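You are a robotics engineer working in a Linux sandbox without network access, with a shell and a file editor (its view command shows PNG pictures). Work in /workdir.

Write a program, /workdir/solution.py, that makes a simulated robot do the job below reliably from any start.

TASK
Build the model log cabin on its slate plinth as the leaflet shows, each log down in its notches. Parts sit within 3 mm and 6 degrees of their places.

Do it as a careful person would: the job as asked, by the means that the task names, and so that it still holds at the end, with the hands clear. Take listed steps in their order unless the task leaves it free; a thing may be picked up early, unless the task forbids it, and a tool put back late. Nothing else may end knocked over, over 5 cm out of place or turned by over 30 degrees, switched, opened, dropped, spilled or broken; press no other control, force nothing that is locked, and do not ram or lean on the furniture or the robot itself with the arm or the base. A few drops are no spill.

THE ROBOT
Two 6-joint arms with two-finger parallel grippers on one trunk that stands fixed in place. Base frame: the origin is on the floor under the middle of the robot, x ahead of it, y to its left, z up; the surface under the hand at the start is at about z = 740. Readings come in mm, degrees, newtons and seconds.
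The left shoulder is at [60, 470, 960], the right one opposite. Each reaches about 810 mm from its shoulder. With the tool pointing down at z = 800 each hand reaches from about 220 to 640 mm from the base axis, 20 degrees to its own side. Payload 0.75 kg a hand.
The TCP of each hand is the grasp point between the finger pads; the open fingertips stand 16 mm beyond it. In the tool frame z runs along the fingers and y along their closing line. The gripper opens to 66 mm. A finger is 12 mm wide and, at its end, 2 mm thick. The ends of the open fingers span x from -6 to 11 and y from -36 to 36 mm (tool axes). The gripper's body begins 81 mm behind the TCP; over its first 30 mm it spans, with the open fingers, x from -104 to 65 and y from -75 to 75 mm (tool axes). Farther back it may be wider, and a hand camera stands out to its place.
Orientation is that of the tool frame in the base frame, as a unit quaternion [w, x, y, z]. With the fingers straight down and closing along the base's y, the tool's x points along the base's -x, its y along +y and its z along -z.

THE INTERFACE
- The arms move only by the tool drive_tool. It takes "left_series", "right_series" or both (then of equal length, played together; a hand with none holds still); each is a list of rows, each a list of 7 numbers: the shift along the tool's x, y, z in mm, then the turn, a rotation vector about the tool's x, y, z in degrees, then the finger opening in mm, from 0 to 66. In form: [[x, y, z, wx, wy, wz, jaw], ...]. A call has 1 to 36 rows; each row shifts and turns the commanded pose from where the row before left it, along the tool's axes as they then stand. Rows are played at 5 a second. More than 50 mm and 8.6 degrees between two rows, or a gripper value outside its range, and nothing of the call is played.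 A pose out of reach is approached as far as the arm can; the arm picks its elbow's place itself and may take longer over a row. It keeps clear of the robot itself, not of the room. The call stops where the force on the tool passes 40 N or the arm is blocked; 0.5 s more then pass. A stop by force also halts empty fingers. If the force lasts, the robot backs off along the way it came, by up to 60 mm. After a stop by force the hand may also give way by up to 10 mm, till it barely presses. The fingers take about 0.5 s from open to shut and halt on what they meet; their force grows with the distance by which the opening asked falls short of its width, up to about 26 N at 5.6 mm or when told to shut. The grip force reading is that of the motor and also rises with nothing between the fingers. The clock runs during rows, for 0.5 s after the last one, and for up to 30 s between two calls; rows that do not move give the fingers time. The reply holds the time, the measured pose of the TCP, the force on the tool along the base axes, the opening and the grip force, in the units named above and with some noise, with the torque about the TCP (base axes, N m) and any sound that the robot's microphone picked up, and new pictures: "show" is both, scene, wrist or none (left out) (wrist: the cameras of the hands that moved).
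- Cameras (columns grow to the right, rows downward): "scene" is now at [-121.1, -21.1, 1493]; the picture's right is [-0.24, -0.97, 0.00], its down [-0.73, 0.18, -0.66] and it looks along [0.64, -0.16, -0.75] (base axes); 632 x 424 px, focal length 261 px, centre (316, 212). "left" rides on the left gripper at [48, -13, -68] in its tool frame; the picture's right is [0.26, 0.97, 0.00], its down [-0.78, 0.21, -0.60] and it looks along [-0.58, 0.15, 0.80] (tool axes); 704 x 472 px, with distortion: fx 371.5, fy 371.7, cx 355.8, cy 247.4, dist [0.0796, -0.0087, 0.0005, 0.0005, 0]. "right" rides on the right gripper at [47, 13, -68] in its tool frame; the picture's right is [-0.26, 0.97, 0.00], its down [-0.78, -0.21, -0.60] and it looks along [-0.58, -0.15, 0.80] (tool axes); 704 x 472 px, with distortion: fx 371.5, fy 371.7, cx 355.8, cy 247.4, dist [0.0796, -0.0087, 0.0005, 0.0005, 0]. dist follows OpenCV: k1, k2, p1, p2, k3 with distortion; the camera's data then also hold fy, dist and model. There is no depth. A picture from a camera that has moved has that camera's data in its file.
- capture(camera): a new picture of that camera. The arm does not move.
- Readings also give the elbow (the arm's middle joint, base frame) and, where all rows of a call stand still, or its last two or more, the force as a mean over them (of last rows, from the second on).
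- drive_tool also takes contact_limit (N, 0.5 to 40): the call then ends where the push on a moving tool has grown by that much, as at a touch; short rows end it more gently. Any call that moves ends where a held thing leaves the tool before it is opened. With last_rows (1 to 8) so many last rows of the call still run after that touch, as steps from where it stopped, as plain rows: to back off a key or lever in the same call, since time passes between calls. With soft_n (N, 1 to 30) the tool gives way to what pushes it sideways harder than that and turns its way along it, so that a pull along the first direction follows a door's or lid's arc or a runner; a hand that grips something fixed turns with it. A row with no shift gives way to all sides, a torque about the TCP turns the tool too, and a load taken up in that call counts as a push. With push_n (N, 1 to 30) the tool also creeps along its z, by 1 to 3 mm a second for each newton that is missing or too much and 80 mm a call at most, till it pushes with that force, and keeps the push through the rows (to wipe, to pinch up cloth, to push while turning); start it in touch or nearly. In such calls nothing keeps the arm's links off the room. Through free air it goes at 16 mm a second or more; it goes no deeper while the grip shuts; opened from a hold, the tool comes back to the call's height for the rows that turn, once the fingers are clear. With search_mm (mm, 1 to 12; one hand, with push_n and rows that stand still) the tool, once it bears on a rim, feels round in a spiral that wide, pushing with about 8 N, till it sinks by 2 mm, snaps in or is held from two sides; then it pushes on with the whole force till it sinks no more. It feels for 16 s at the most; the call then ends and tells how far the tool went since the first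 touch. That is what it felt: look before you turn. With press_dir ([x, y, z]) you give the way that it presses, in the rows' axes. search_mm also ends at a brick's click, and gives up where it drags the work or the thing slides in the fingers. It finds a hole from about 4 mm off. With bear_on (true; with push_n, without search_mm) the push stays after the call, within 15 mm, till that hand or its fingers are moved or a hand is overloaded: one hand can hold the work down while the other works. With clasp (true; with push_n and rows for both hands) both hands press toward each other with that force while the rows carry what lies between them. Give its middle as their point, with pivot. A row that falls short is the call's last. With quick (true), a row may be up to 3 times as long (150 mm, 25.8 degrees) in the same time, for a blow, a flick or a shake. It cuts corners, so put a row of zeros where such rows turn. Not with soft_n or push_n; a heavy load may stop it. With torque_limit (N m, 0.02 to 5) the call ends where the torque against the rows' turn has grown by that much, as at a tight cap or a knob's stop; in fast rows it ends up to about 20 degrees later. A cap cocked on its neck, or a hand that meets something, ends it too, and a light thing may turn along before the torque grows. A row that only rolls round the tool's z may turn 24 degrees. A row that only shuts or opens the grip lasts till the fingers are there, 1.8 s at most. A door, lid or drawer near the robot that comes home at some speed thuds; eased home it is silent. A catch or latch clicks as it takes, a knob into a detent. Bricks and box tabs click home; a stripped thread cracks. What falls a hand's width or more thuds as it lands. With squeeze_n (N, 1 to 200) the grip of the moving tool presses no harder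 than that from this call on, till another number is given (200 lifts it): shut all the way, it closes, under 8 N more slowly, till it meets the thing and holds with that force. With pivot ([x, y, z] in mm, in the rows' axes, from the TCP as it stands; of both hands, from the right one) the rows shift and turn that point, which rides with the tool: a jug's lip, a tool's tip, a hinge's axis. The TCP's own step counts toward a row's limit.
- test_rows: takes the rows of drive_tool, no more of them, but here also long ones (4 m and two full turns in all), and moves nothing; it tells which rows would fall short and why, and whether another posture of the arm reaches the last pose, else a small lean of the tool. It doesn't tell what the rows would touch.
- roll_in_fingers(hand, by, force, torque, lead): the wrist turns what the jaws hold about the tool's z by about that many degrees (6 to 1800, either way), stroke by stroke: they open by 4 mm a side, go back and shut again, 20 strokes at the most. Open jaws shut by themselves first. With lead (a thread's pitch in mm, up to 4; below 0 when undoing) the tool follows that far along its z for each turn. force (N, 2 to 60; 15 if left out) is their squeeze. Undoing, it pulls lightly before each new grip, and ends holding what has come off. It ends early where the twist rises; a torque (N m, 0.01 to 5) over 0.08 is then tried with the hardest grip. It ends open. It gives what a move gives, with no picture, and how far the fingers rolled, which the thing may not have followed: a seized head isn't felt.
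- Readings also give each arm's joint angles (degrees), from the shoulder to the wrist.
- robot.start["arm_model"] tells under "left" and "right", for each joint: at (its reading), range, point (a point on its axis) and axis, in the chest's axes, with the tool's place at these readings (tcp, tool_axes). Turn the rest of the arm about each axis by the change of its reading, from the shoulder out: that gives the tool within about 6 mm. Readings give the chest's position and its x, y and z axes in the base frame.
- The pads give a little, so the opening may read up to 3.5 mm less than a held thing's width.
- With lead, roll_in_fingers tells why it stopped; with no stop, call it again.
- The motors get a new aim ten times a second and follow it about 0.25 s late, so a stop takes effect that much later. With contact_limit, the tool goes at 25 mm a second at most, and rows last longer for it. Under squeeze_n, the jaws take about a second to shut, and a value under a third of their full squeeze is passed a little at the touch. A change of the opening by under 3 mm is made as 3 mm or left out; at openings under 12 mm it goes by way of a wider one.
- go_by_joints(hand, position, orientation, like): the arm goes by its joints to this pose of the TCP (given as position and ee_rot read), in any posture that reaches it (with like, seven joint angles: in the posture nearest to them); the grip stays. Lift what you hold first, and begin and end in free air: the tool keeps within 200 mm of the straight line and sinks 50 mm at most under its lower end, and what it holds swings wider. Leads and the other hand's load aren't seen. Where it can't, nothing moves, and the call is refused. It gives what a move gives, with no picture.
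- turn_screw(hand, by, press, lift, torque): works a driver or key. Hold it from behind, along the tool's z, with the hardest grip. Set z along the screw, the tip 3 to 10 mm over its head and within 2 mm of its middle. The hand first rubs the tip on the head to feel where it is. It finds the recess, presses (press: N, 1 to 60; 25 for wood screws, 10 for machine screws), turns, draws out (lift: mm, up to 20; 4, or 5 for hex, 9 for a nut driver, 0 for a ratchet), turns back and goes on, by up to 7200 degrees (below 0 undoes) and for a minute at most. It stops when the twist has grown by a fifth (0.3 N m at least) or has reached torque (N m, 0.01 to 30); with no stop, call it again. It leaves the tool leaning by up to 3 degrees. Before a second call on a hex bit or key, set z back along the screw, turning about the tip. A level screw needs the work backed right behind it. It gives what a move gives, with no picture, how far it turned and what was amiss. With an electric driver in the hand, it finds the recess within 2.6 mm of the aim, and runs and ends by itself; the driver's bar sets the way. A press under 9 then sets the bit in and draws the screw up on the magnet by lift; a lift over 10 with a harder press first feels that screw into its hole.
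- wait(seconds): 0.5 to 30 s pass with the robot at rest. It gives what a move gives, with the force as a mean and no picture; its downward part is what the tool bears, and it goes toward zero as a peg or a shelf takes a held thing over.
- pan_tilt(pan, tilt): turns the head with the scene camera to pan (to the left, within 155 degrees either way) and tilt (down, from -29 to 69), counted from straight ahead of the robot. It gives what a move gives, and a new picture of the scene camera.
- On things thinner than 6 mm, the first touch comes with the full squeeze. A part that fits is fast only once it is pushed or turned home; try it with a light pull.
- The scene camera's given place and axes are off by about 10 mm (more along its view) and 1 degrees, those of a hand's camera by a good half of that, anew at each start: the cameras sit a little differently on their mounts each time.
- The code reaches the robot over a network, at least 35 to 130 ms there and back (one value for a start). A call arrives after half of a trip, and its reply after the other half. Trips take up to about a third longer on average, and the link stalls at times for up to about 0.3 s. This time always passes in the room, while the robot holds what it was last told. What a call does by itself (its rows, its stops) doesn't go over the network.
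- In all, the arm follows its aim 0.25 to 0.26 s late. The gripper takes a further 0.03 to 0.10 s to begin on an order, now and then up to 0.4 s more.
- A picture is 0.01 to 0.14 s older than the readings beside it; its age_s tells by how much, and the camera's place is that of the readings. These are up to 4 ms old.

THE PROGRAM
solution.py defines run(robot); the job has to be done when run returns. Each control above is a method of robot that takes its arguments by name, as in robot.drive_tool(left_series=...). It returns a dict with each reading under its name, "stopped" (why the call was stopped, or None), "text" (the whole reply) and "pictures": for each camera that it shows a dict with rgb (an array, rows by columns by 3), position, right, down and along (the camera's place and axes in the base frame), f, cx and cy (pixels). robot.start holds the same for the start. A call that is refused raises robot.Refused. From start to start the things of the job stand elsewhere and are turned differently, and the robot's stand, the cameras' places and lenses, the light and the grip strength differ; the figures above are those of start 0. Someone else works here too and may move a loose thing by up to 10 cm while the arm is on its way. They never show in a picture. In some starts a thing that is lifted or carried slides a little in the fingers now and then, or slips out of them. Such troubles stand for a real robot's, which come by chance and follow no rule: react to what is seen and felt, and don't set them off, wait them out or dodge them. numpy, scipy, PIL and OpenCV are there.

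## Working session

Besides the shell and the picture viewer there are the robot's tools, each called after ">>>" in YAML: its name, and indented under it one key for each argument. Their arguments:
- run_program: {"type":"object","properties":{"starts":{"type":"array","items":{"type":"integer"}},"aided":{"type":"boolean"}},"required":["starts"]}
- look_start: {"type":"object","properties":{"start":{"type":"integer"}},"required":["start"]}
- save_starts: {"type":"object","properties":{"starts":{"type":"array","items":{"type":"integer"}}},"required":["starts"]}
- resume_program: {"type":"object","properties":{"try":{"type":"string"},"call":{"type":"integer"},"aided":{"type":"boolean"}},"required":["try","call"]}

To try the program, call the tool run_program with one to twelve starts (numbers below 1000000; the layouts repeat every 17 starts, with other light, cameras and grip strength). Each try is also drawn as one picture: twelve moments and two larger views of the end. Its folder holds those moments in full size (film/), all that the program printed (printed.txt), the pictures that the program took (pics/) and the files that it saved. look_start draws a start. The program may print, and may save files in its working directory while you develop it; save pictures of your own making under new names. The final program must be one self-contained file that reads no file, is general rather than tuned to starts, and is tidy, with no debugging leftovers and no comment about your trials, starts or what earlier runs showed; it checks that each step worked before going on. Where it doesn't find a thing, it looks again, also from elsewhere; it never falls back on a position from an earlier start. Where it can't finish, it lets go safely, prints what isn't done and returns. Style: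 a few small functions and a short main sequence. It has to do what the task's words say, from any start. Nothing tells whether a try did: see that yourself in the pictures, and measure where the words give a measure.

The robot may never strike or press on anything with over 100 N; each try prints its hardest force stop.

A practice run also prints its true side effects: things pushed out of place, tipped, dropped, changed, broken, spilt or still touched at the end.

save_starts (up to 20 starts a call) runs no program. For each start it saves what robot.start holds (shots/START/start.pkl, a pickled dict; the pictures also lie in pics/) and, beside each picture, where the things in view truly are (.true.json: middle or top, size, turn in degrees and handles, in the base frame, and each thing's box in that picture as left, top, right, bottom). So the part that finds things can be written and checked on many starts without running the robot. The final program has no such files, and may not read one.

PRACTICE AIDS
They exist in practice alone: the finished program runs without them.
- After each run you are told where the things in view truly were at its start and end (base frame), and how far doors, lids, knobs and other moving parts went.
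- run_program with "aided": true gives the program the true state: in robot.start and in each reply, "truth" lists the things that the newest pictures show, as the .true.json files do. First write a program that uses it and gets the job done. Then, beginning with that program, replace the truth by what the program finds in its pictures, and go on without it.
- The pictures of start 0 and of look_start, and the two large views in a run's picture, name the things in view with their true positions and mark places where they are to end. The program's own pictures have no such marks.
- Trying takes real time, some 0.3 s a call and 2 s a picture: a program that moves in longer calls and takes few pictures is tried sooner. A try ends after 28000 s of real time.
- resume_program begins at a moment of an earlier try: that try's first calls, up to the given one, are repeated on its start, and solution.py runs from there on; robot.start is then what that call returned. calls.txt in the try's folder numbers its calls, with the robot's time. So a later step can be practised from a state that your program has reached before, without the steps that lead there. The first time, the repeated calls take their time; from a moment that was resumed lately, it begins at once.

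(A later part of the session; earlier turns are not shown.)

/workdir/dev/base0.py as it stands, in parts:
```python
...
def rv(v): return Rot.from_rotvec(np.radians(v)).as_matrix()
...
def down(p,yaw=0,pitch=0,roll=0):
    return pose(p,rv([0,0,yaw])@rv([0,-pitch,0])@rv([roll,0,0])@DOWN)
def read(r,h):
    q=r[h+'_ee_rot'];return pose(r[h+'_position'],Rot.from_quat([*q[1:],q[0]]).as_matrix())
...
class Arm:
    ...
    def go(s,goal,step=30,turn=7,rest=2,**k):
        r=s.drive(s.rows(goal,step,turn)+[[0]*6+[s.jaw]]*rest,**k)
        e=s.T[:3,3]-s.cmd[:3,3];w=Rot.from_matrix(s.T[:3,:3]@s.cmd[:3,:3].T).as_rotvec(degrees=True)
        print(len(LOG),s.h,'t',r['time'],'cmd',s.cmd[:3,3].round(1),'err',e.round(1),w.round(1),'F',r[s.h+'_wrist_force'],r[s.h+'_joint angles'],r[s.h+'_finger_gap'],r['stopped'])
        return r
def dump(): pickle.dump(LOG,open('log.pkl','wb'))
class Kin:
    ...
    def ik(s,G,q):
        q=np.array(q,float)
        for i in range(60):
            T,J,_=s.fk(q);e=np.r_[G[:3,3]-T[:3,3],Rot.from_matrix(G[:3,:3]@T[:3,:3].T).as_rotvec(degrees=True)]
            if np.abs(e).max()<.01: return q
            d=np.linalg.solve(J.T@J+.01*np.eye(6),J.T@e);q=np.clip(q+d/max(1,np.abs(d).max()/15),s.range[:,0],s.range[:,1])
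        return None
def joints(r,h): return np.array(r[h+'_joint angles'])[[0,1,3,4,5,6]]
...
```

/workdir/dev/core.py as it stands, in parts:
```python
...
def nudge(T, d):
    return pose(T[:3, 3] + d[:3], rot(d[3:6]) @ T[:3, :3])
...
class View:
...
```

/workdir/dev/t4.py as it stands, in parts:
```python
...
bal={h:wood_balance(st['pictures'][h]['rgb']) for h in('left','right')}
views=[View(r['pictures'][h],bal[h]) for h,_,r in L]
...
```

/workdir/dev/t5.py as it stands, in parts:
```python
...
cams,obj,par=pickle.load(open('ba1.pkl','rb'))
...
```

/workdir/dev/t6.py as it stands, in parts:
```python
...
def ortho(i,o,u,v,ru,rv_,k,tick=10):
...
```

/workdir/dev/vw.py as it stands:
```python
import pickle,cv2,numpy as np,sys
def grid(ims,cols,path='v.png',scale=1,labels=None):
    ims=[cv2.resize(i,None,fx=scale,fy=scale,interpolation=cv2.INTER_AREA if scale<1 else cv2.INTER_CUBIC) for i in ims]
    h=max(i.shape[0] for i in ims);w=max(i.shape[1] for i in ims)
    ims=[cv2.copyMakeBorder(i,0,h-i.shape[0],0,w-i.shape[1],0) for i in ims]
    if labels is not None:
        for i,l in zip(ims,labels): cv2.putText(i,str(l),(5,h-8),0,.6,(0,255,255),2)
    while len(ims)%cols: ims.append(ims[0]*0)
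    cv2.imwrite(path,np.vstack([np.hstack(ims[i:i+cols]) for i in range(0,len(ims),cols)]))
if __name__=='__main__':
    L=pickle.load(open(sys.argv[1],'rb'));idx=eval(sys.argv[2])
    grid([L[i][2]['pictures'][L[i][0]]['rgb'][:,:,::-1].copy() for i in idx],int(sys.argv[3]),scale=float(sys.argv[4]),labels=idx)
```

>>> run_program:
  starts: [0,1]
  aided: true

```text
start 0: the program ran to its end; ended at 196 s after 142 calls; force stops 0; side effects: none; picture: runs/005_start0/film.png
truly, at the start (base frame, mm): cabin plinth middle [436.0, -211.0, 757.0], turned -85.0 degrees; short log middle [278.0, -443.0, 759.0], turned -92.0 degrees; long log middle [269.0, 149.0, 759.0], turned -89.0 degrees; short log middle [330.0, -445.0, 759.0], turned -92.0 degrees; long log middle [323.0, 109.0, 759.0], turned 80.0 degrees; short log middle [382.0, -447.0, 759.0], turned -92.0 degrees; long log middle [373.0, 150.0, 759.0], turned -89.0 degrees; short log middle [433.0, -450.0, 759.0], turned -92.0 degrees; long log middle [425.0, 150.0, 759.0], turned -89.0 degrees; short log middle [485.0, -452.0, 759.0], turned -92.0 degrees; long log middle [477.0, 151.0, 759.0], turned -89.0 degrees; short log middle [537.0, -454.0, 759.0], turned -92.0 degrees; long log middle [529.0, 151.0, 759.0], turned -89.0 degrees; gable middle [271.0, -597.0, 772.0], turned -92.0 degrees; gable middle [323.0, -599.0, 772.0], turned -92.0 degrees; long log middle [475.0, 32.0, 759.0], turned -177.0 degrees
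truly, at the end (base frame, mm): cabin plinth middle [436.0, -211.0, 757.0], turned -85.0 degrees; short log middle [278.0, -443.0, 759.0], turned -92.0 degrees; long log middle [269.0, 149.0, 759.0], turned -89.0 degrees; short log middle [330.0, -445.0, 759.0], turned -92.0 degrees; long log middle [323.0, 109.0, 759.0], turned 80.0 degrees; short log middle [382.0, -447.0, 759.0], turned -92.0 degrees; long log middle [373.0, 150.0, 759.0], turned -89.0 degrees; short log middle [433.0, -450.0, 759.0], turned -92.0 degrees; long log middle [425.0, 150.0, 759.0], turned -89.0 degrees; short log middle [485.0, -452.0, 759.0], turned -92.0 degrees; long log middle [477.0, 151.0, 759.0], turned -89.0 degrees; short log middle [537.0, -454.0, 759.0], turned -92.0 degrees; long log middle [529.0, 151.0, 759.0], turned -89.0 degrees; gable middle [271.0, -597.0, 772.0], turned -92.0 degrees; gable middle [323.0, -599.0, 772.0], turned -92.0 degrees; long log middle [475.0, 32.0, 759.0], turned -177.0 degrees

start 1: the program ran to its end; ended at 187 s after 142 calls; force stops 0; side effects: none; picture: runs/005_start1/film.png
truly, at the start (base frame, mm): cabin plinth middle [416.0, -189.0, 757.0], turned -5.0 degrees; short log middle [270.0, -458.0, 759.0], turned -88.0 degrees; long log middle [261.0, 145.0, 759.0], turned -85.0 degrees; short log middle [322.0, -456.0, 759.0], turned -88.0 degrees; long log middle [313.0, 149.0, 759.0], turned -85.0 degrees; short log middle [374.0, -455.0, 759.0], turned -88.0 degrees; long log middle [365.0, 154.0, 759.0], turned -85.0 degrees; short log middle [426.0, -453.0, 759.0], turned -88.0 degrees; long log middle [417.0, 159.0, 759.0], turned -85.0 degrees; short log middle [478.0, -451.0, 759.0],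 turned -88.0 degrees; long log middle [468.0, 164.0, 759.0], turned -85.0 degrees; short log middle [530.0, -449.0, 759.0], turned -88.0 degrees; long log middle [520.0, 168.0, 759.0], turned -85.0 degrees; gable middle [276.0, -612.0, 772.0], turned -88.0 degrees; gable middle [327.0, -610.0, 772.0], turned -88.0 degrees; long log middle [402.0, 35.0, 759.0], turned 5.0 degrees
truly, at the end (base frame, mm): cabin plinth middle [416.0, -189.0, 757.0], turned -5.0 degrees; short log middle [270.0, -458.0, 759.0], turned -88.0 degrees; long log middle [261.0, 145.0, 759.0], turned -85.0 degrees; short log middle [322.0, -456.0, 759.0], turned -88.0 degrees; long log middle [313.0, 149.0, 759.0], turned -85.0 degrees; short log middle [374.0, -455.0, 759.0], turned -88.0 degrees; long log middle [365.0, 154.0, 759.0], turned -85.0 degrees; short log middle [426.0, -453.0, 759.0], turned -88.0 degrees; long log middle [417.0, 159.0, 759.0], turned -85.0 degrees; short log middle [478.0, -451.0, 759.0], turned -88.0 degrees; long log middle [468.0, 164.0, 759.0], turned -85.0 degrees; short log middle [530.0, -449.0, 759.0], turned -88.0 degrees; long log middle [520.0, 168.0, 759.0], turned -85.0 degrees; gable middle [276.0, -612.0, 772.0], turned -88.0 degrees; gable middle [327.0, -610.0, 772.0], turned -88.0 degrees; long log middle [402.0, 35.0, 759.0], turned 5.0 degrees
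```

```bash
cd /workdir/dev; cat > t8.py <<'EOF'
from base0 import *
from vw import grid
import cv2
np.set_printoptions(suppress=True,linewidth=170,precision=2)
ims=[]
for s in(0,1):
    st=pickle.load(open(f'../shots/{s}/start.pkl','rb'));L=pickle.load(open(f'../runs/005_start{s}/log.pkl','rb'));K=Kin(st,'right')
    Q=np.array([K.ik(read(r,h),joints(r,h)) for h,c,r in L[22:]]);C=np.array([K.ik(c,joints(r,h)) for h,c,r in L[22:]])
    for j in range(6):
        im=np.full((240,950,3),255,np.uint8);im[120]=0;im[[20,70,170,220]]=200
        for k in range(3):
            sl=slice(40*k,40*k+40);x=np.arange(120)[sl]*7.8+5
            for y,c in(((C[sl,j]-C[40*k,j])*25,(255,0,0)),((Q[sl,j]-C[40*k,j])*25,(0,160,0)),((C-Q)[sl,j]*100,(0,0,255))):
                P=np.c_[x,120-y].astype(int);cv2.polylines(im,[P],False,c,1,cv2.LINE_AA)
                for p in P:cv2.circle(im,tuple(p.tolist()),2,c,-1)
        ims.append(im)
    print((C-Q)[[37,38,39,77,78,79,117,118,119]])
    if s==0: grid([L[i][2]['pictures']['left']['rgb'][::-1,::-1,::-1].copy() for i in(12,14,16,18,20)]+[L[i][2]['pictures']['right']['rgb'][:,:,::-1].copy() for i in(3,4,5,7)],3,'v1.png',.9)
    print([(r['left_finger_gap'],r['right_finger_gap'],r['right_grip_force']) for h,c,r in L[2:9]])
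grid([ims[i//2+6*(i%2)] for i in range(12)],2,scale=.9)
EOF
python3 t8.py
```

```text
[[ 0.1   0.11 -0.5   0.22  0.39  0.06]
 [ 0.15  0.27 -0.02  0.13  0.13  0.17]
 [-0.22 -0.28  0.    0.12 -0.43 -0.1 ]
 [ 0.32  0.06 -0.23 -0.13  0.68  0.55]
 [ 0.07  0.2  -0.2  -0.    0.17  0.3 ]
 [ 0.03  0.48 -0.35 -0.07  0.28  0.58]
 [-0.13 -1.39  0.41  0.08 -0.14  0.3 ]
 [-0.25 -0.56 -0.49  0.26  0.43 -0.13]
 [-0.1  -0.77 -0.99  0.15  0.83  0.14]]
[(65.9, 65.9, 0.0), (49.9, 49.9, 0.1), (33.9, 33.9, 0.0), (19.9, 19.9, 0.0), (8.2, 8.2, 0.1), (0.0, 0.0, 20.8), (30.0, 30.0, 0.0)]
[[-0.13 -0.33  0.09  0.   -0.03  0.14]
 [-0.27 -0.5   0.45  0.11 -0.15 -0.25]
 [-0.09 -0.1  -0.23  0.06 -0.06 -0.06]
 [-0.28 -0.23  0.02  0.06  0.19  0.02]
 [ 0.03  0.14 -0.24 -0.26  0.21  0.72]
 [-0.12  0.36 -0.59 -0.2   0.25  0.27]
 [-0.02 -1.    0.68  0.22 -0.59  0.07]
 [-0.06 -0.26  0.05  0.14 -0.38  0.21]
 [-0.16 -0.65  0.33  0.1  -0.03  0.09]]
[(66.0, 66.0, 0.0), (50.0, 50.0, 0.1), (34.0, 34.0, 0.0), (20.0, 20.0, 0.1), (8.0, 8.0, 0.1), (0.0, 0.0, 26.0), (30.0, 30.0, 0.1)]
```

View /workdir/dev/v.png

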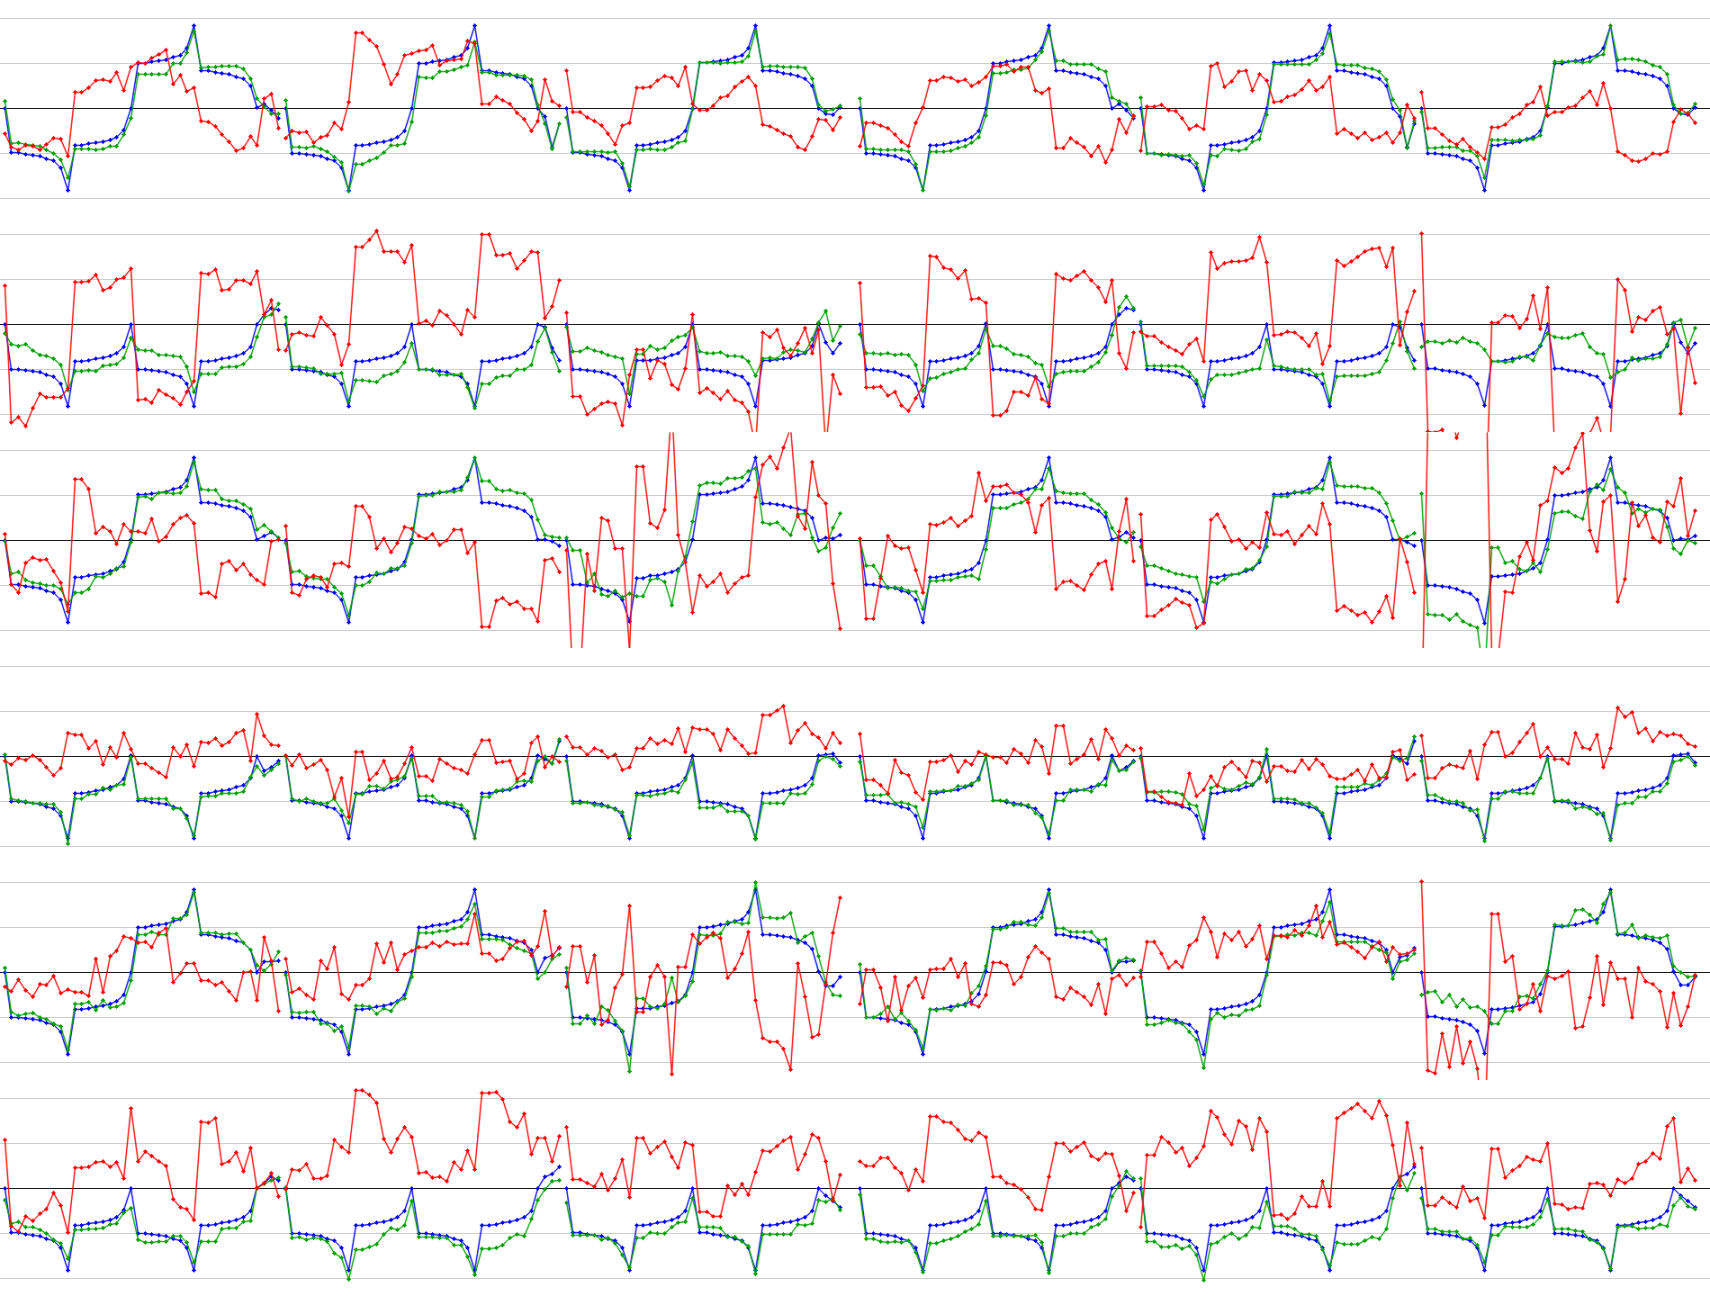

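View /workdir/dev/v1.png

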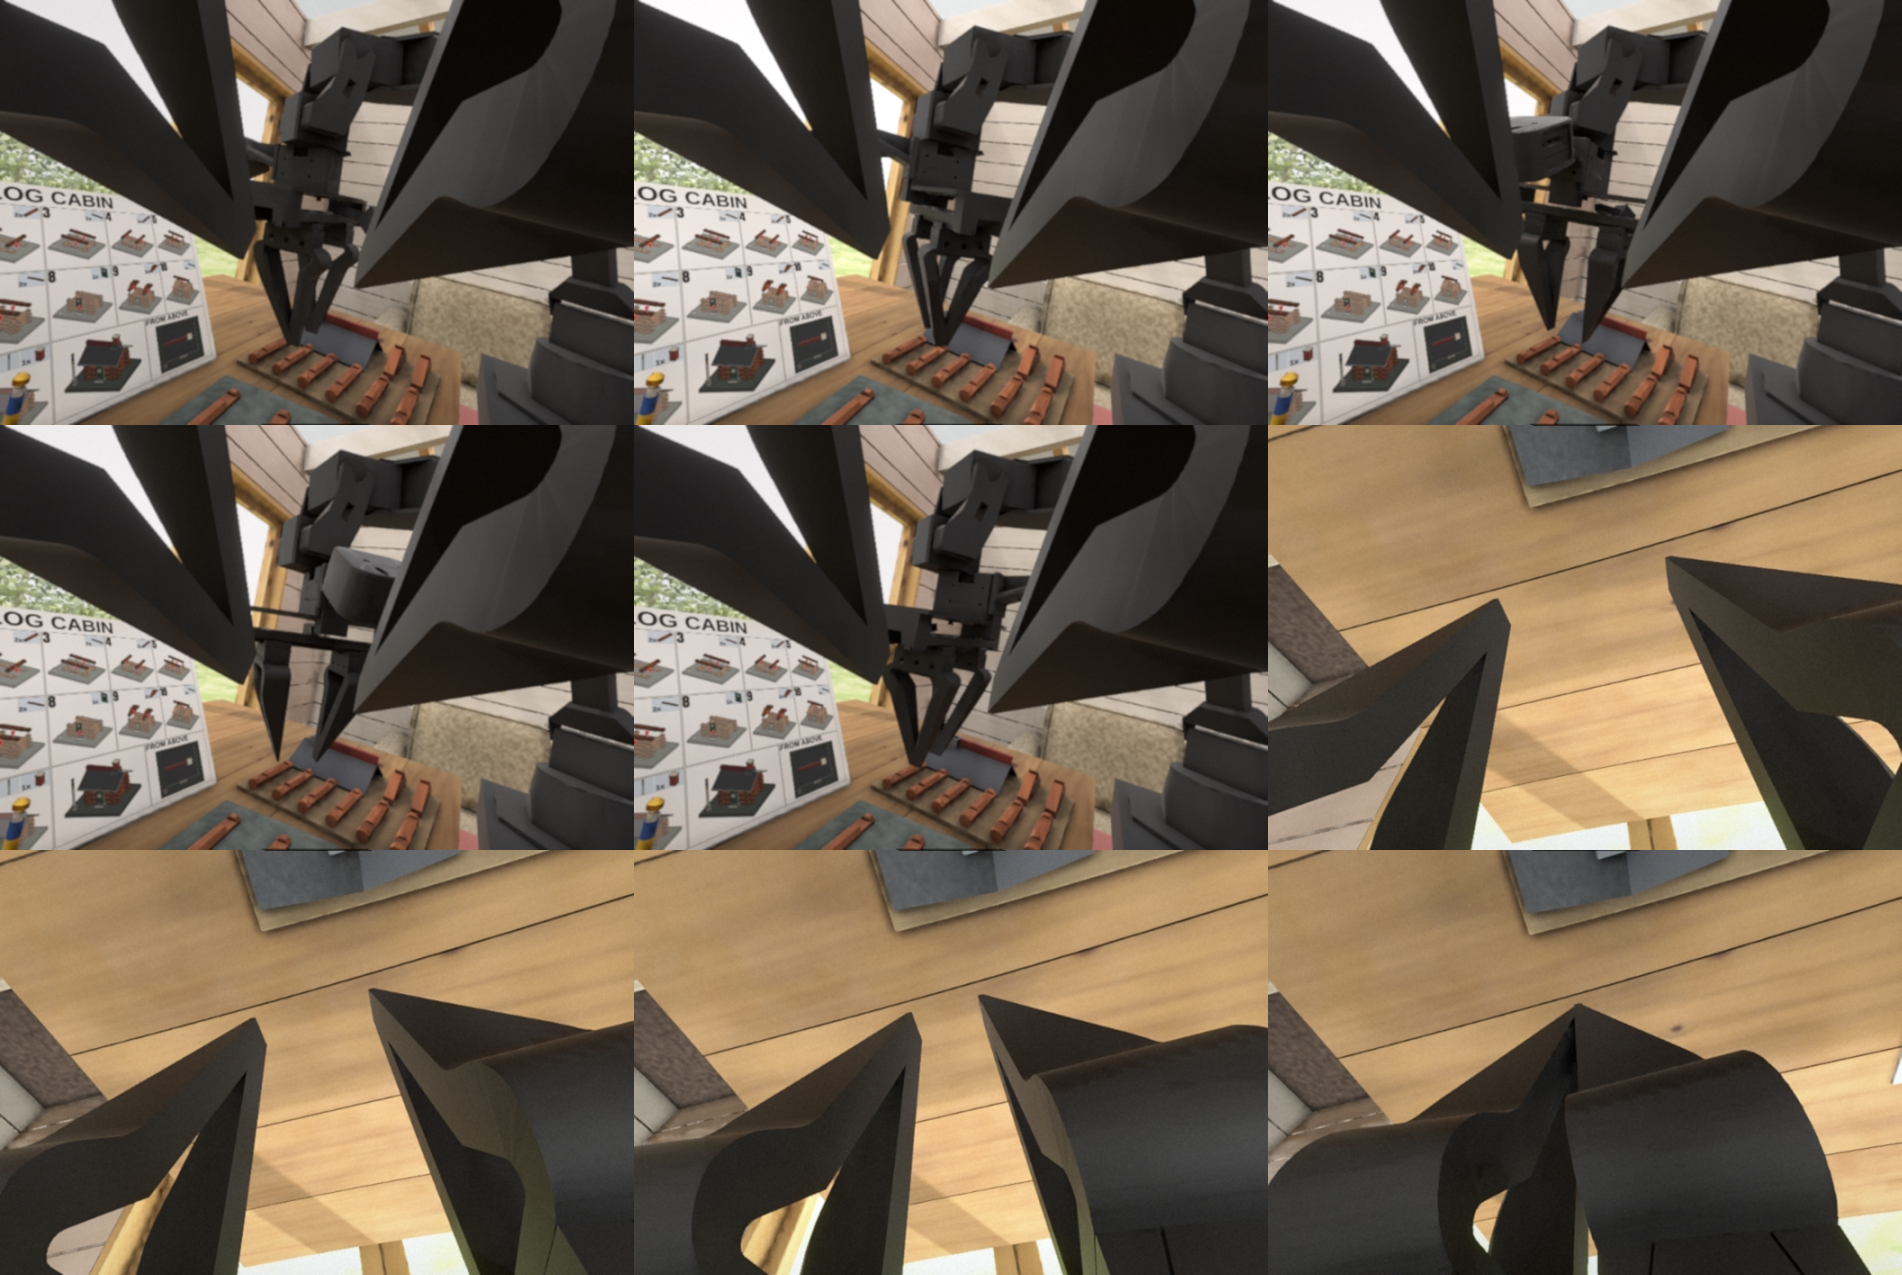

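```bash
cd /workdir/dev && cat > t9.py <<'EOF'
from base0 import *
np.set_printoptions(suppress=True,linewidth=170,precision=2)
s=1
st=pickle.load(open(f'../shots/{s}/start.pkl','rb'));L=pickle.load(open(f'../runs/005_start{s}/log.pkl','rb'));K=Kin(st,'right')
f=lambda a,n=2:' '.join(f'{x:.{n}f}' for x in a)
for h,c,r in L[22:38]+L[102:118]:
    q=joints(r,h);print(f(K.ik(c,q)),'|',f(q,1),'|',f((read(r,h)-c)[:3,3],1),'|',f(r['right_wrist_force'],0))
print(L[104][2]['text'][:60],L[104][2]['text'][-260:])
EOF
python3 t9.py
```

```text
36.11 24.47 86.77 0.03 68.79 36.06 | 36.5 24.0 86.7 -0.1 69.2 35.7 | -2.1 1.7 3.7 | -3 -2 1
34.11 22.47 84.77 -1.97 66.79 34.06 | 34.3 23.2 85.6 -1.7 66.8 33.7 | -5.2 -0.9 -10.5 | 0 0 -4
34.11 22.47 84.77 -1.97 66.79 34.06 | 34.3 23.2 85.6 -1.7 66.8 33.7 | -5.2 -0.9 -10.5 | 1 0 -3
34.06 22.42 84.72 -2.02 66.74 34.01 | 34.3 23.2 85.1 -1.7 67.0 33.6 | -4.1 0.4 -8.2 | -1 -1 -3
34.01 22.37 84.67 -2.07 66.69 33.96 | 34.2 23.2 84.6 -1.7 67.3 33.6 | -3.5 1.5 -6.6 | -1 0 -3
33.96 22.32 84.62 -2.12 66.64 33.91 | 34.2 23.1 84.6 -2.0 66.8 33.6 | -2.2 1.7 -6.7 | 4 4 -2
33.86 22.22 84.52 -2.22 66.54 33.81 | 34.2 23.1 84.6 -2.0 67.0 33.6 | -4.1 1.7 -8.2 | 0 0 -3
33.76 22.12 84.42 -2.32 66.44 33.71 | 34.2 23.1 84.5 -2.0 66.5 33.6 | -3.6 2.7 -8.6 | 3 2 -1
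33.46 21.82 84.12 -2.62 66.14 33.41 | 33.6 22.6 84.5 -2.3 66.2 33.2 | -3.4 0.9 -8.9 | 1 2 -2
32.46 20.82 83.12 -3.62 65.14 32.41 | 32.5 21.6 83.6 -3.2 65.5 32.3 | -4.1 -0.9 -9.5 | -0 1 -4
34.46 22.82 85.12 -1.62 67.14 34.41 | 34.2 22.1 84.8 -1.5 67.3 33.7 | 2.4 -1.1 7.2 | 1 -0 1
34.46 22.82 85.12 -1.62 67.14 34.41 | 34.2 22.1 84.8 -1.5 67.3 33.7 | 2.4 -1.1 7.1 | 2 -0 1
34.51 22.87 85.17 -1.57 67.19 34.46 | 34.2 22.2 85.0 -1.5 67.2 33.7 | 2.7 -1.4 6.2 | 2 -0 2
34.56 22.92 85.22 -1.52 67.24 34.51 | 34.2 22.3 85.0 -1.5 67.1 33.8 | 3.3 -1.1 6.4 | 1 -0 2
34.61 22.97 85.27 -1.47 67.29 34.56 | 34.3 22.5 85.1 -1.2 67.3 33.9 | 1.8 -1.1 5.0 | -2 -2 1
34.71 23.07 85.37 -1.37 67.39 34.66 | 34.4 22.5 85.1 -1.2 67.3 34.0 | 2.9 -1.0 6.0 | 0 -0 1
37.27 54.27 33.28 -0.02 92.49 -22.78 | 37.1 53.3 35.2 -0.2 91.5 -23.3 | -0.2 -3.4 -0.6 | -10 -10 -2
35.27 52.27 31.27 -2.02 90.50 -24.78 | 35.5 53.5 29.9 -1.9 91.6 -24.6 | -2.4 2.2 -5.5 | -8 -5 -4
35.27 52.27 31.26 -2.02 90.50 -24.78 | 35.5 53.5 29.9 -1.9 91.7 -24.6 | -2.4 2.2 -5.4 | -7 -5 -3
35.22 52.22 31.22 -2.07 90.45 -24.83 | 35.5 53.5 29.8 -1.9 91.2 -24.7 | -1.5 3.3 -5.3 | 9 7 1
35.17 52.17 31.16 -2.12 90.40 -24.88 | 35.5 53.5 29.7 -2.0 91.5 -24.7 | -2.6 3.2 -6.4 | -8 -4 -2
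35.12 52.12 31.12 -2.17 90.35 -24.93 | 35.5 53.5 29.9 -2.0 91.1 -24.7 | -2.2 4.0 -7.5 | 9 8 0
35.02 52.04 30.98 -2.27 90.27 -25.03 | 35.4 53.5 30.0 -2.1 91.1 -24.9 | -2.8 3.1 -9.6 | 0 0 -2
34.92 51.92 30.92 -2.37 90.15 -25.13 | 35.4 53.5 29.5 -2.5 91.0 -25.0 | -2.0 3.8 -8.7 | 10 8 2
34.62 51.62 30.61 -2.67 89.85 -25.43 | 35.1 53.5 29.1 -2.5 91.1 -25.3 | -4.2 4.5 -11.9 | -3 -1 -3
33.62 50.63 29.60 -3.67 88.86 -26.43 | 34.2 53.0 27.2 -3.8 90.6 -26.1 | -3.0 4.5 -12.4 | -2 -2 -4
35.62 52.61 31.64 -1.67 90.83 -24.43 | 35.8 52.6 33.0 -2.0 90.1 -24.9 | -2.1 0.0 -6.8 | 11 8 2
35.62 52.61 31.64 -1.67 90.83 -24.43 | 35.8 52.6 33.0 -2.0 90.1 -24.9 | -2.1 0.0 -6.8 | 7 5 0
35.67 52.66 31.69 -1.62 90.88 -24.38 | 35.8 52.6 32.2 -1.7 90.8 -24.5 | -2.1 0.8 -2.1 | 6 5 1
35.72 52.71 31.75 -1.57 90.93 -24.33 | 35.8 52.6 32.3 -1.7 90.8 -24.5 | -1.4 0.1 -2.3 | -3 -4 -2
35.77 52.76 31.79 -1.52 90.98 -24.28 | 35.8 52.6 32.3 -1.7 91.1 -24.5 | -1.7 -1.0 -1.5 | -7 -6 -2
35.87 52.86 31.89 -1.42 91.08 -24.18 | 35.8 52.6 32.3 -1.7 91.2 -24.5 | -0.3 -1.7 0.3 | -7 -6 -1
time: 142.8
left_position: [325.7, 251.5, 959.6]
left_ee_rot  0.0, 29.9, -1.9, 91.7, -24.6]
right_elbow: [285.0, -309.0, 1091.0]
right joints allow a turn about the tool's z of: [200.0, -150.0]
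chest position: [-0.1, 0.1, 959.9]
chest axes: [[1.0, 0.0, 0.0], [0.0, 1.0, 0.0], [0.0, 0.0, 1.0]]
head pan, tilt: [-5.2, 52.0]
```

```bash
cd /workdir/dev && cat > exp3.py <<'EOF'
def run(robot):
    R=Arm(robot,'right');L=Arm(robot,'left');L.go(down([330,280,960],0))
    def step(d,w=(0,0,0),rest=3,**k):
        g=R.cmd.copy();g[:3,3]+=d;g[:3,:3]=rv(w)@g[:3,:3];R.go(g,rest=rest,**k)
    for p in ([520,-120,900],[430,-200,850]):
        R.go(down(p,60))
        for i in range(12): step([.001,0,0])
        for i in range(12): step([.03*(-1)**i,0,0])
        for i in range(12): step([0,0,0],[0,0,.2*(-1)**i])
        for i in range(12): step([0,0,0],[0,0,3*(-1)**i])
        for i in range(24): step([-.2,-.15,0])
        for i in range(12): step([0,0,-1],contact_limit=10)
    dump()
EOF
cat base0.py exp3.py | sed 's/^        print(len(LOG).*/        if r["stopped"]: print(len(LOG),r["stopped"])/' > ../solution.py
```

```text
(no output)
```

>>> run_program:
  starts: [1]
  aided: true

```text
start 1: the program ran to its end; ended at 235 s after 171 calls; force stops 0; side effects: none; picture: runs/006_start1/film.png
truly, at the start (base frame, mm): cabin plinth middle [416.0, -189.0, 757.0], turned -5.0 degrees; short log middle [270.0, -458.0, 759.0], turned -88.0 degrees; long log middle [261.0, 145.0, 759.0], turned -85.0 degrees; short log middle [322.0, -456.0, 759.0], turned -88.0 degrees; long log middle [313.0, 149.0, 759.0], turned -85.0 degrees; short log middle [374.0, -455.0, 759.0], turned -88.0 degrees; long log middle [365.0, 154.0, 759.0], turned -85.0 degrees; short log middle [426.0, -453.0, 759.0], turned -88.0 degrees; long log middle [417.0, 159.0, 759.0], turned -85.0 degrees; short log middle [478.0, -451.0, 759.0], turned -88.0 degrees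; long log middle [468.0, 164.0, 759.0], turned -85.0 degrees; short log middle [530.0, -449.0, 759.0], turned -88.0 degrees; long log middle [520.0, 168.0, 759.0], turned -85.0 degrees; gable middle [276.0, -612.0, 772.0], turned -88.0 degrees; gable middle [327.0, -610.0, 772.0], turned -88.0 degrees; long log middle [402.0, 35.0, 759.0], turned 5.0 degrees
truly, at the end (base frame, mm): cabin plinth middle [416.0, -189.0, 757.0], turned -5.0 degrees; short log middle [270.0, -458.0, 759.0], turned -88.0 degrees; long log middle [261.0, 145.0, 759.0], turned -85.0 degrees; short log middle [322.0, -456.0, 759.0], turned -88.0 degrees; long log middle [313.0, 149.0, 759.0], turned -85.0 degrees; short log middle [374.0, -455.0, 759.0], turned -88.0 degrees; long log middle [365.0, 154.0, 759.0], turned -85.0 degrees; short log middle [426.0, -453.0, 759.0], turned -88.0 degrees; long log middle [417.0, 159.0, 759.0], turned -85.0 degrees; short log middle [478.0, -451.0, 759.0], turned -88.0 degrees; long log middle [468.0, 164.0, 759.0], turned -85.0 degrees; short log middle [530.0, -449.0, 759.0], turned -88.0 degrees; long log middle [520.0, 168.0, 759.0], turned -85.0 degrees; gable middle [276.0, -612.0, 772.0], turned -88.0 degrees; gable middle [327.0, -610.0, 772.0], turned -88.0 degrees; long log middle [402.0, 35.0, 759.0], turned 5.0 degrees
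```

```bash
cd /workdir/dev && cat > t9.py <<'EOF'
from base0 import *
from vw import grid
import cv2,sys
def plot(ys,scale,w=950,h=200,label=''):
    im=np.full((h,w,3),255,np.uint8)
    for k in range(-9,10):
        if 0<=h//2+k*scale<h: im[int(h//2+k*scale)]=210 if k else 0
    for y,c in zip(ys,((0,0,255),(0,160,0),(255,0,0),(0,0,0))):
        P=np.c_[np.arange(len(y))*(w-10)/len(y)+5,h//2-np.array(y)*scale].astype(int);cv2.polylines(im,[P],False,c,1,cv2.LINE_AA)
        for p in P:cv2.circle(im,tuple(p.tolist()),2,c,-1)
    cv2.putText(im,label,(5,15),0,.5,(0,0,0));im[-2:]=0
    return im
if __name__=='__main__':
  st=pickle.load(open(f'../shots/1/start.pkl','rb'));L=pickle.load(open(f'../runs/006_start1/log.pkl','rb'));K=Kin(st,'right')
  ims=[]
  for M in (L[1:86],L[86:]):
    P=np.array([r['right_position'] for h,c,r in M]);F=np.array([r.get('right_mean force',r['right_wrist_force']) for h,c,r in M]);Q=np.array([joints(r,h) for h,c,r in M]);C=np.array([c[:3,3] for h,c,r in M])
    ims.append([plot((P-C).T,12,label='pos-cmd'),plot(F.T/2,14,label='F/2'),plot((Q-Q[0]).T[:3],40,label='q012'),plot((Q-Q[0]).T[3:],40,label='q345')])
  grid([i for p in zip(*ims) for i in p],2)
EOF
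python3 t9.py
```

```text
(no output)
```

View /workdir/dev/v.png

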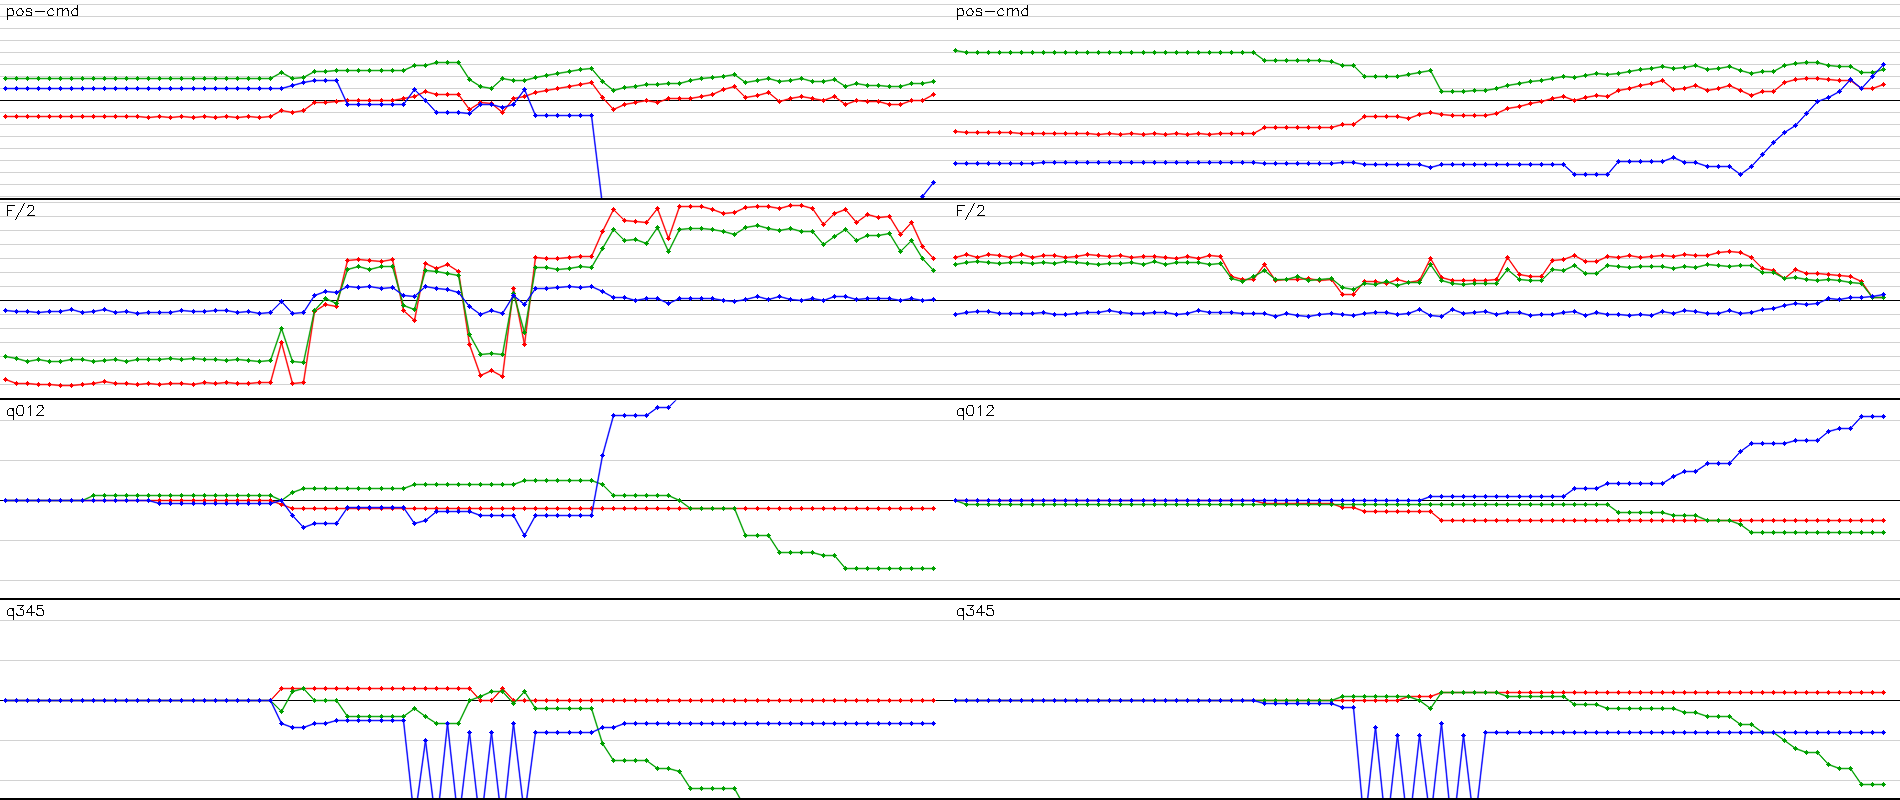

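```bash
cd /workdir/dev
cat >> t5.py <<'EOF'
        if mode==4: pickle.dump(nudge(X0,s.x[:6]),open(f'X_{h}.pkl','wb'));print('M4',s.x.reshape(-1,6)[:5].tolist().__repr__()[:0],s.x[:30],nudge(X0,s.x[:6])[:3,3])
EOF
python3 t5.py | grep -A1 M4
cat > t10.py <<'EOF'
import t6
from t6 import *
F=pickle.load(open('../runs/005_start0/log.pkl','rb'))[2:9]
ims=[]
for h,s in(('right',-1),('left',1)):
    Xc=pickle.load(open(f'X_{h}.pkl','rb'))
    for k in(0,2):
        r=F[k][2];v=View(r['pictures'][h],bal[h]);v.rgb=255*(np.maximum(v.rgb,0)/255)**.6;t6.views[0]=v;t6.cams[0]=Xc
        ims.append(ortho(0,[0,s*r[h+'_finger_gap']/2,0],X,Z,(-40,45),(-75,25),5.5,10))
grid(ims,4)
EOF
python3 t10.py
```

```text
M4  [-0.02  0.88 -5.27  0.29 -0.08 -0.16 -1.82  0.59  0.13  0.65  2.15  0.58 -0.   -0.01 -0.05 -0.11  0.03  0.    0.    0.    0.01 -0.01  0.   -0.    0.72 -2.07  0.53  0.
 -0.34  1.52] [ 48.53  14.14 -73.97]
--
M4  [-4.74 -0.35  1.64  0.11  0.83  0.67  1.96 -0.63 -0.06 -0.39 -2.    0.59  0.    0.03 -0.07  0.2  -0.01 -0.   -0.   -0.01 -0.02  0.01  0.01 -0.01 -0.46  0.02 -2.12  0.11
  0.33  1.8 ] [ 42.96 -13.3  -66.54]
```

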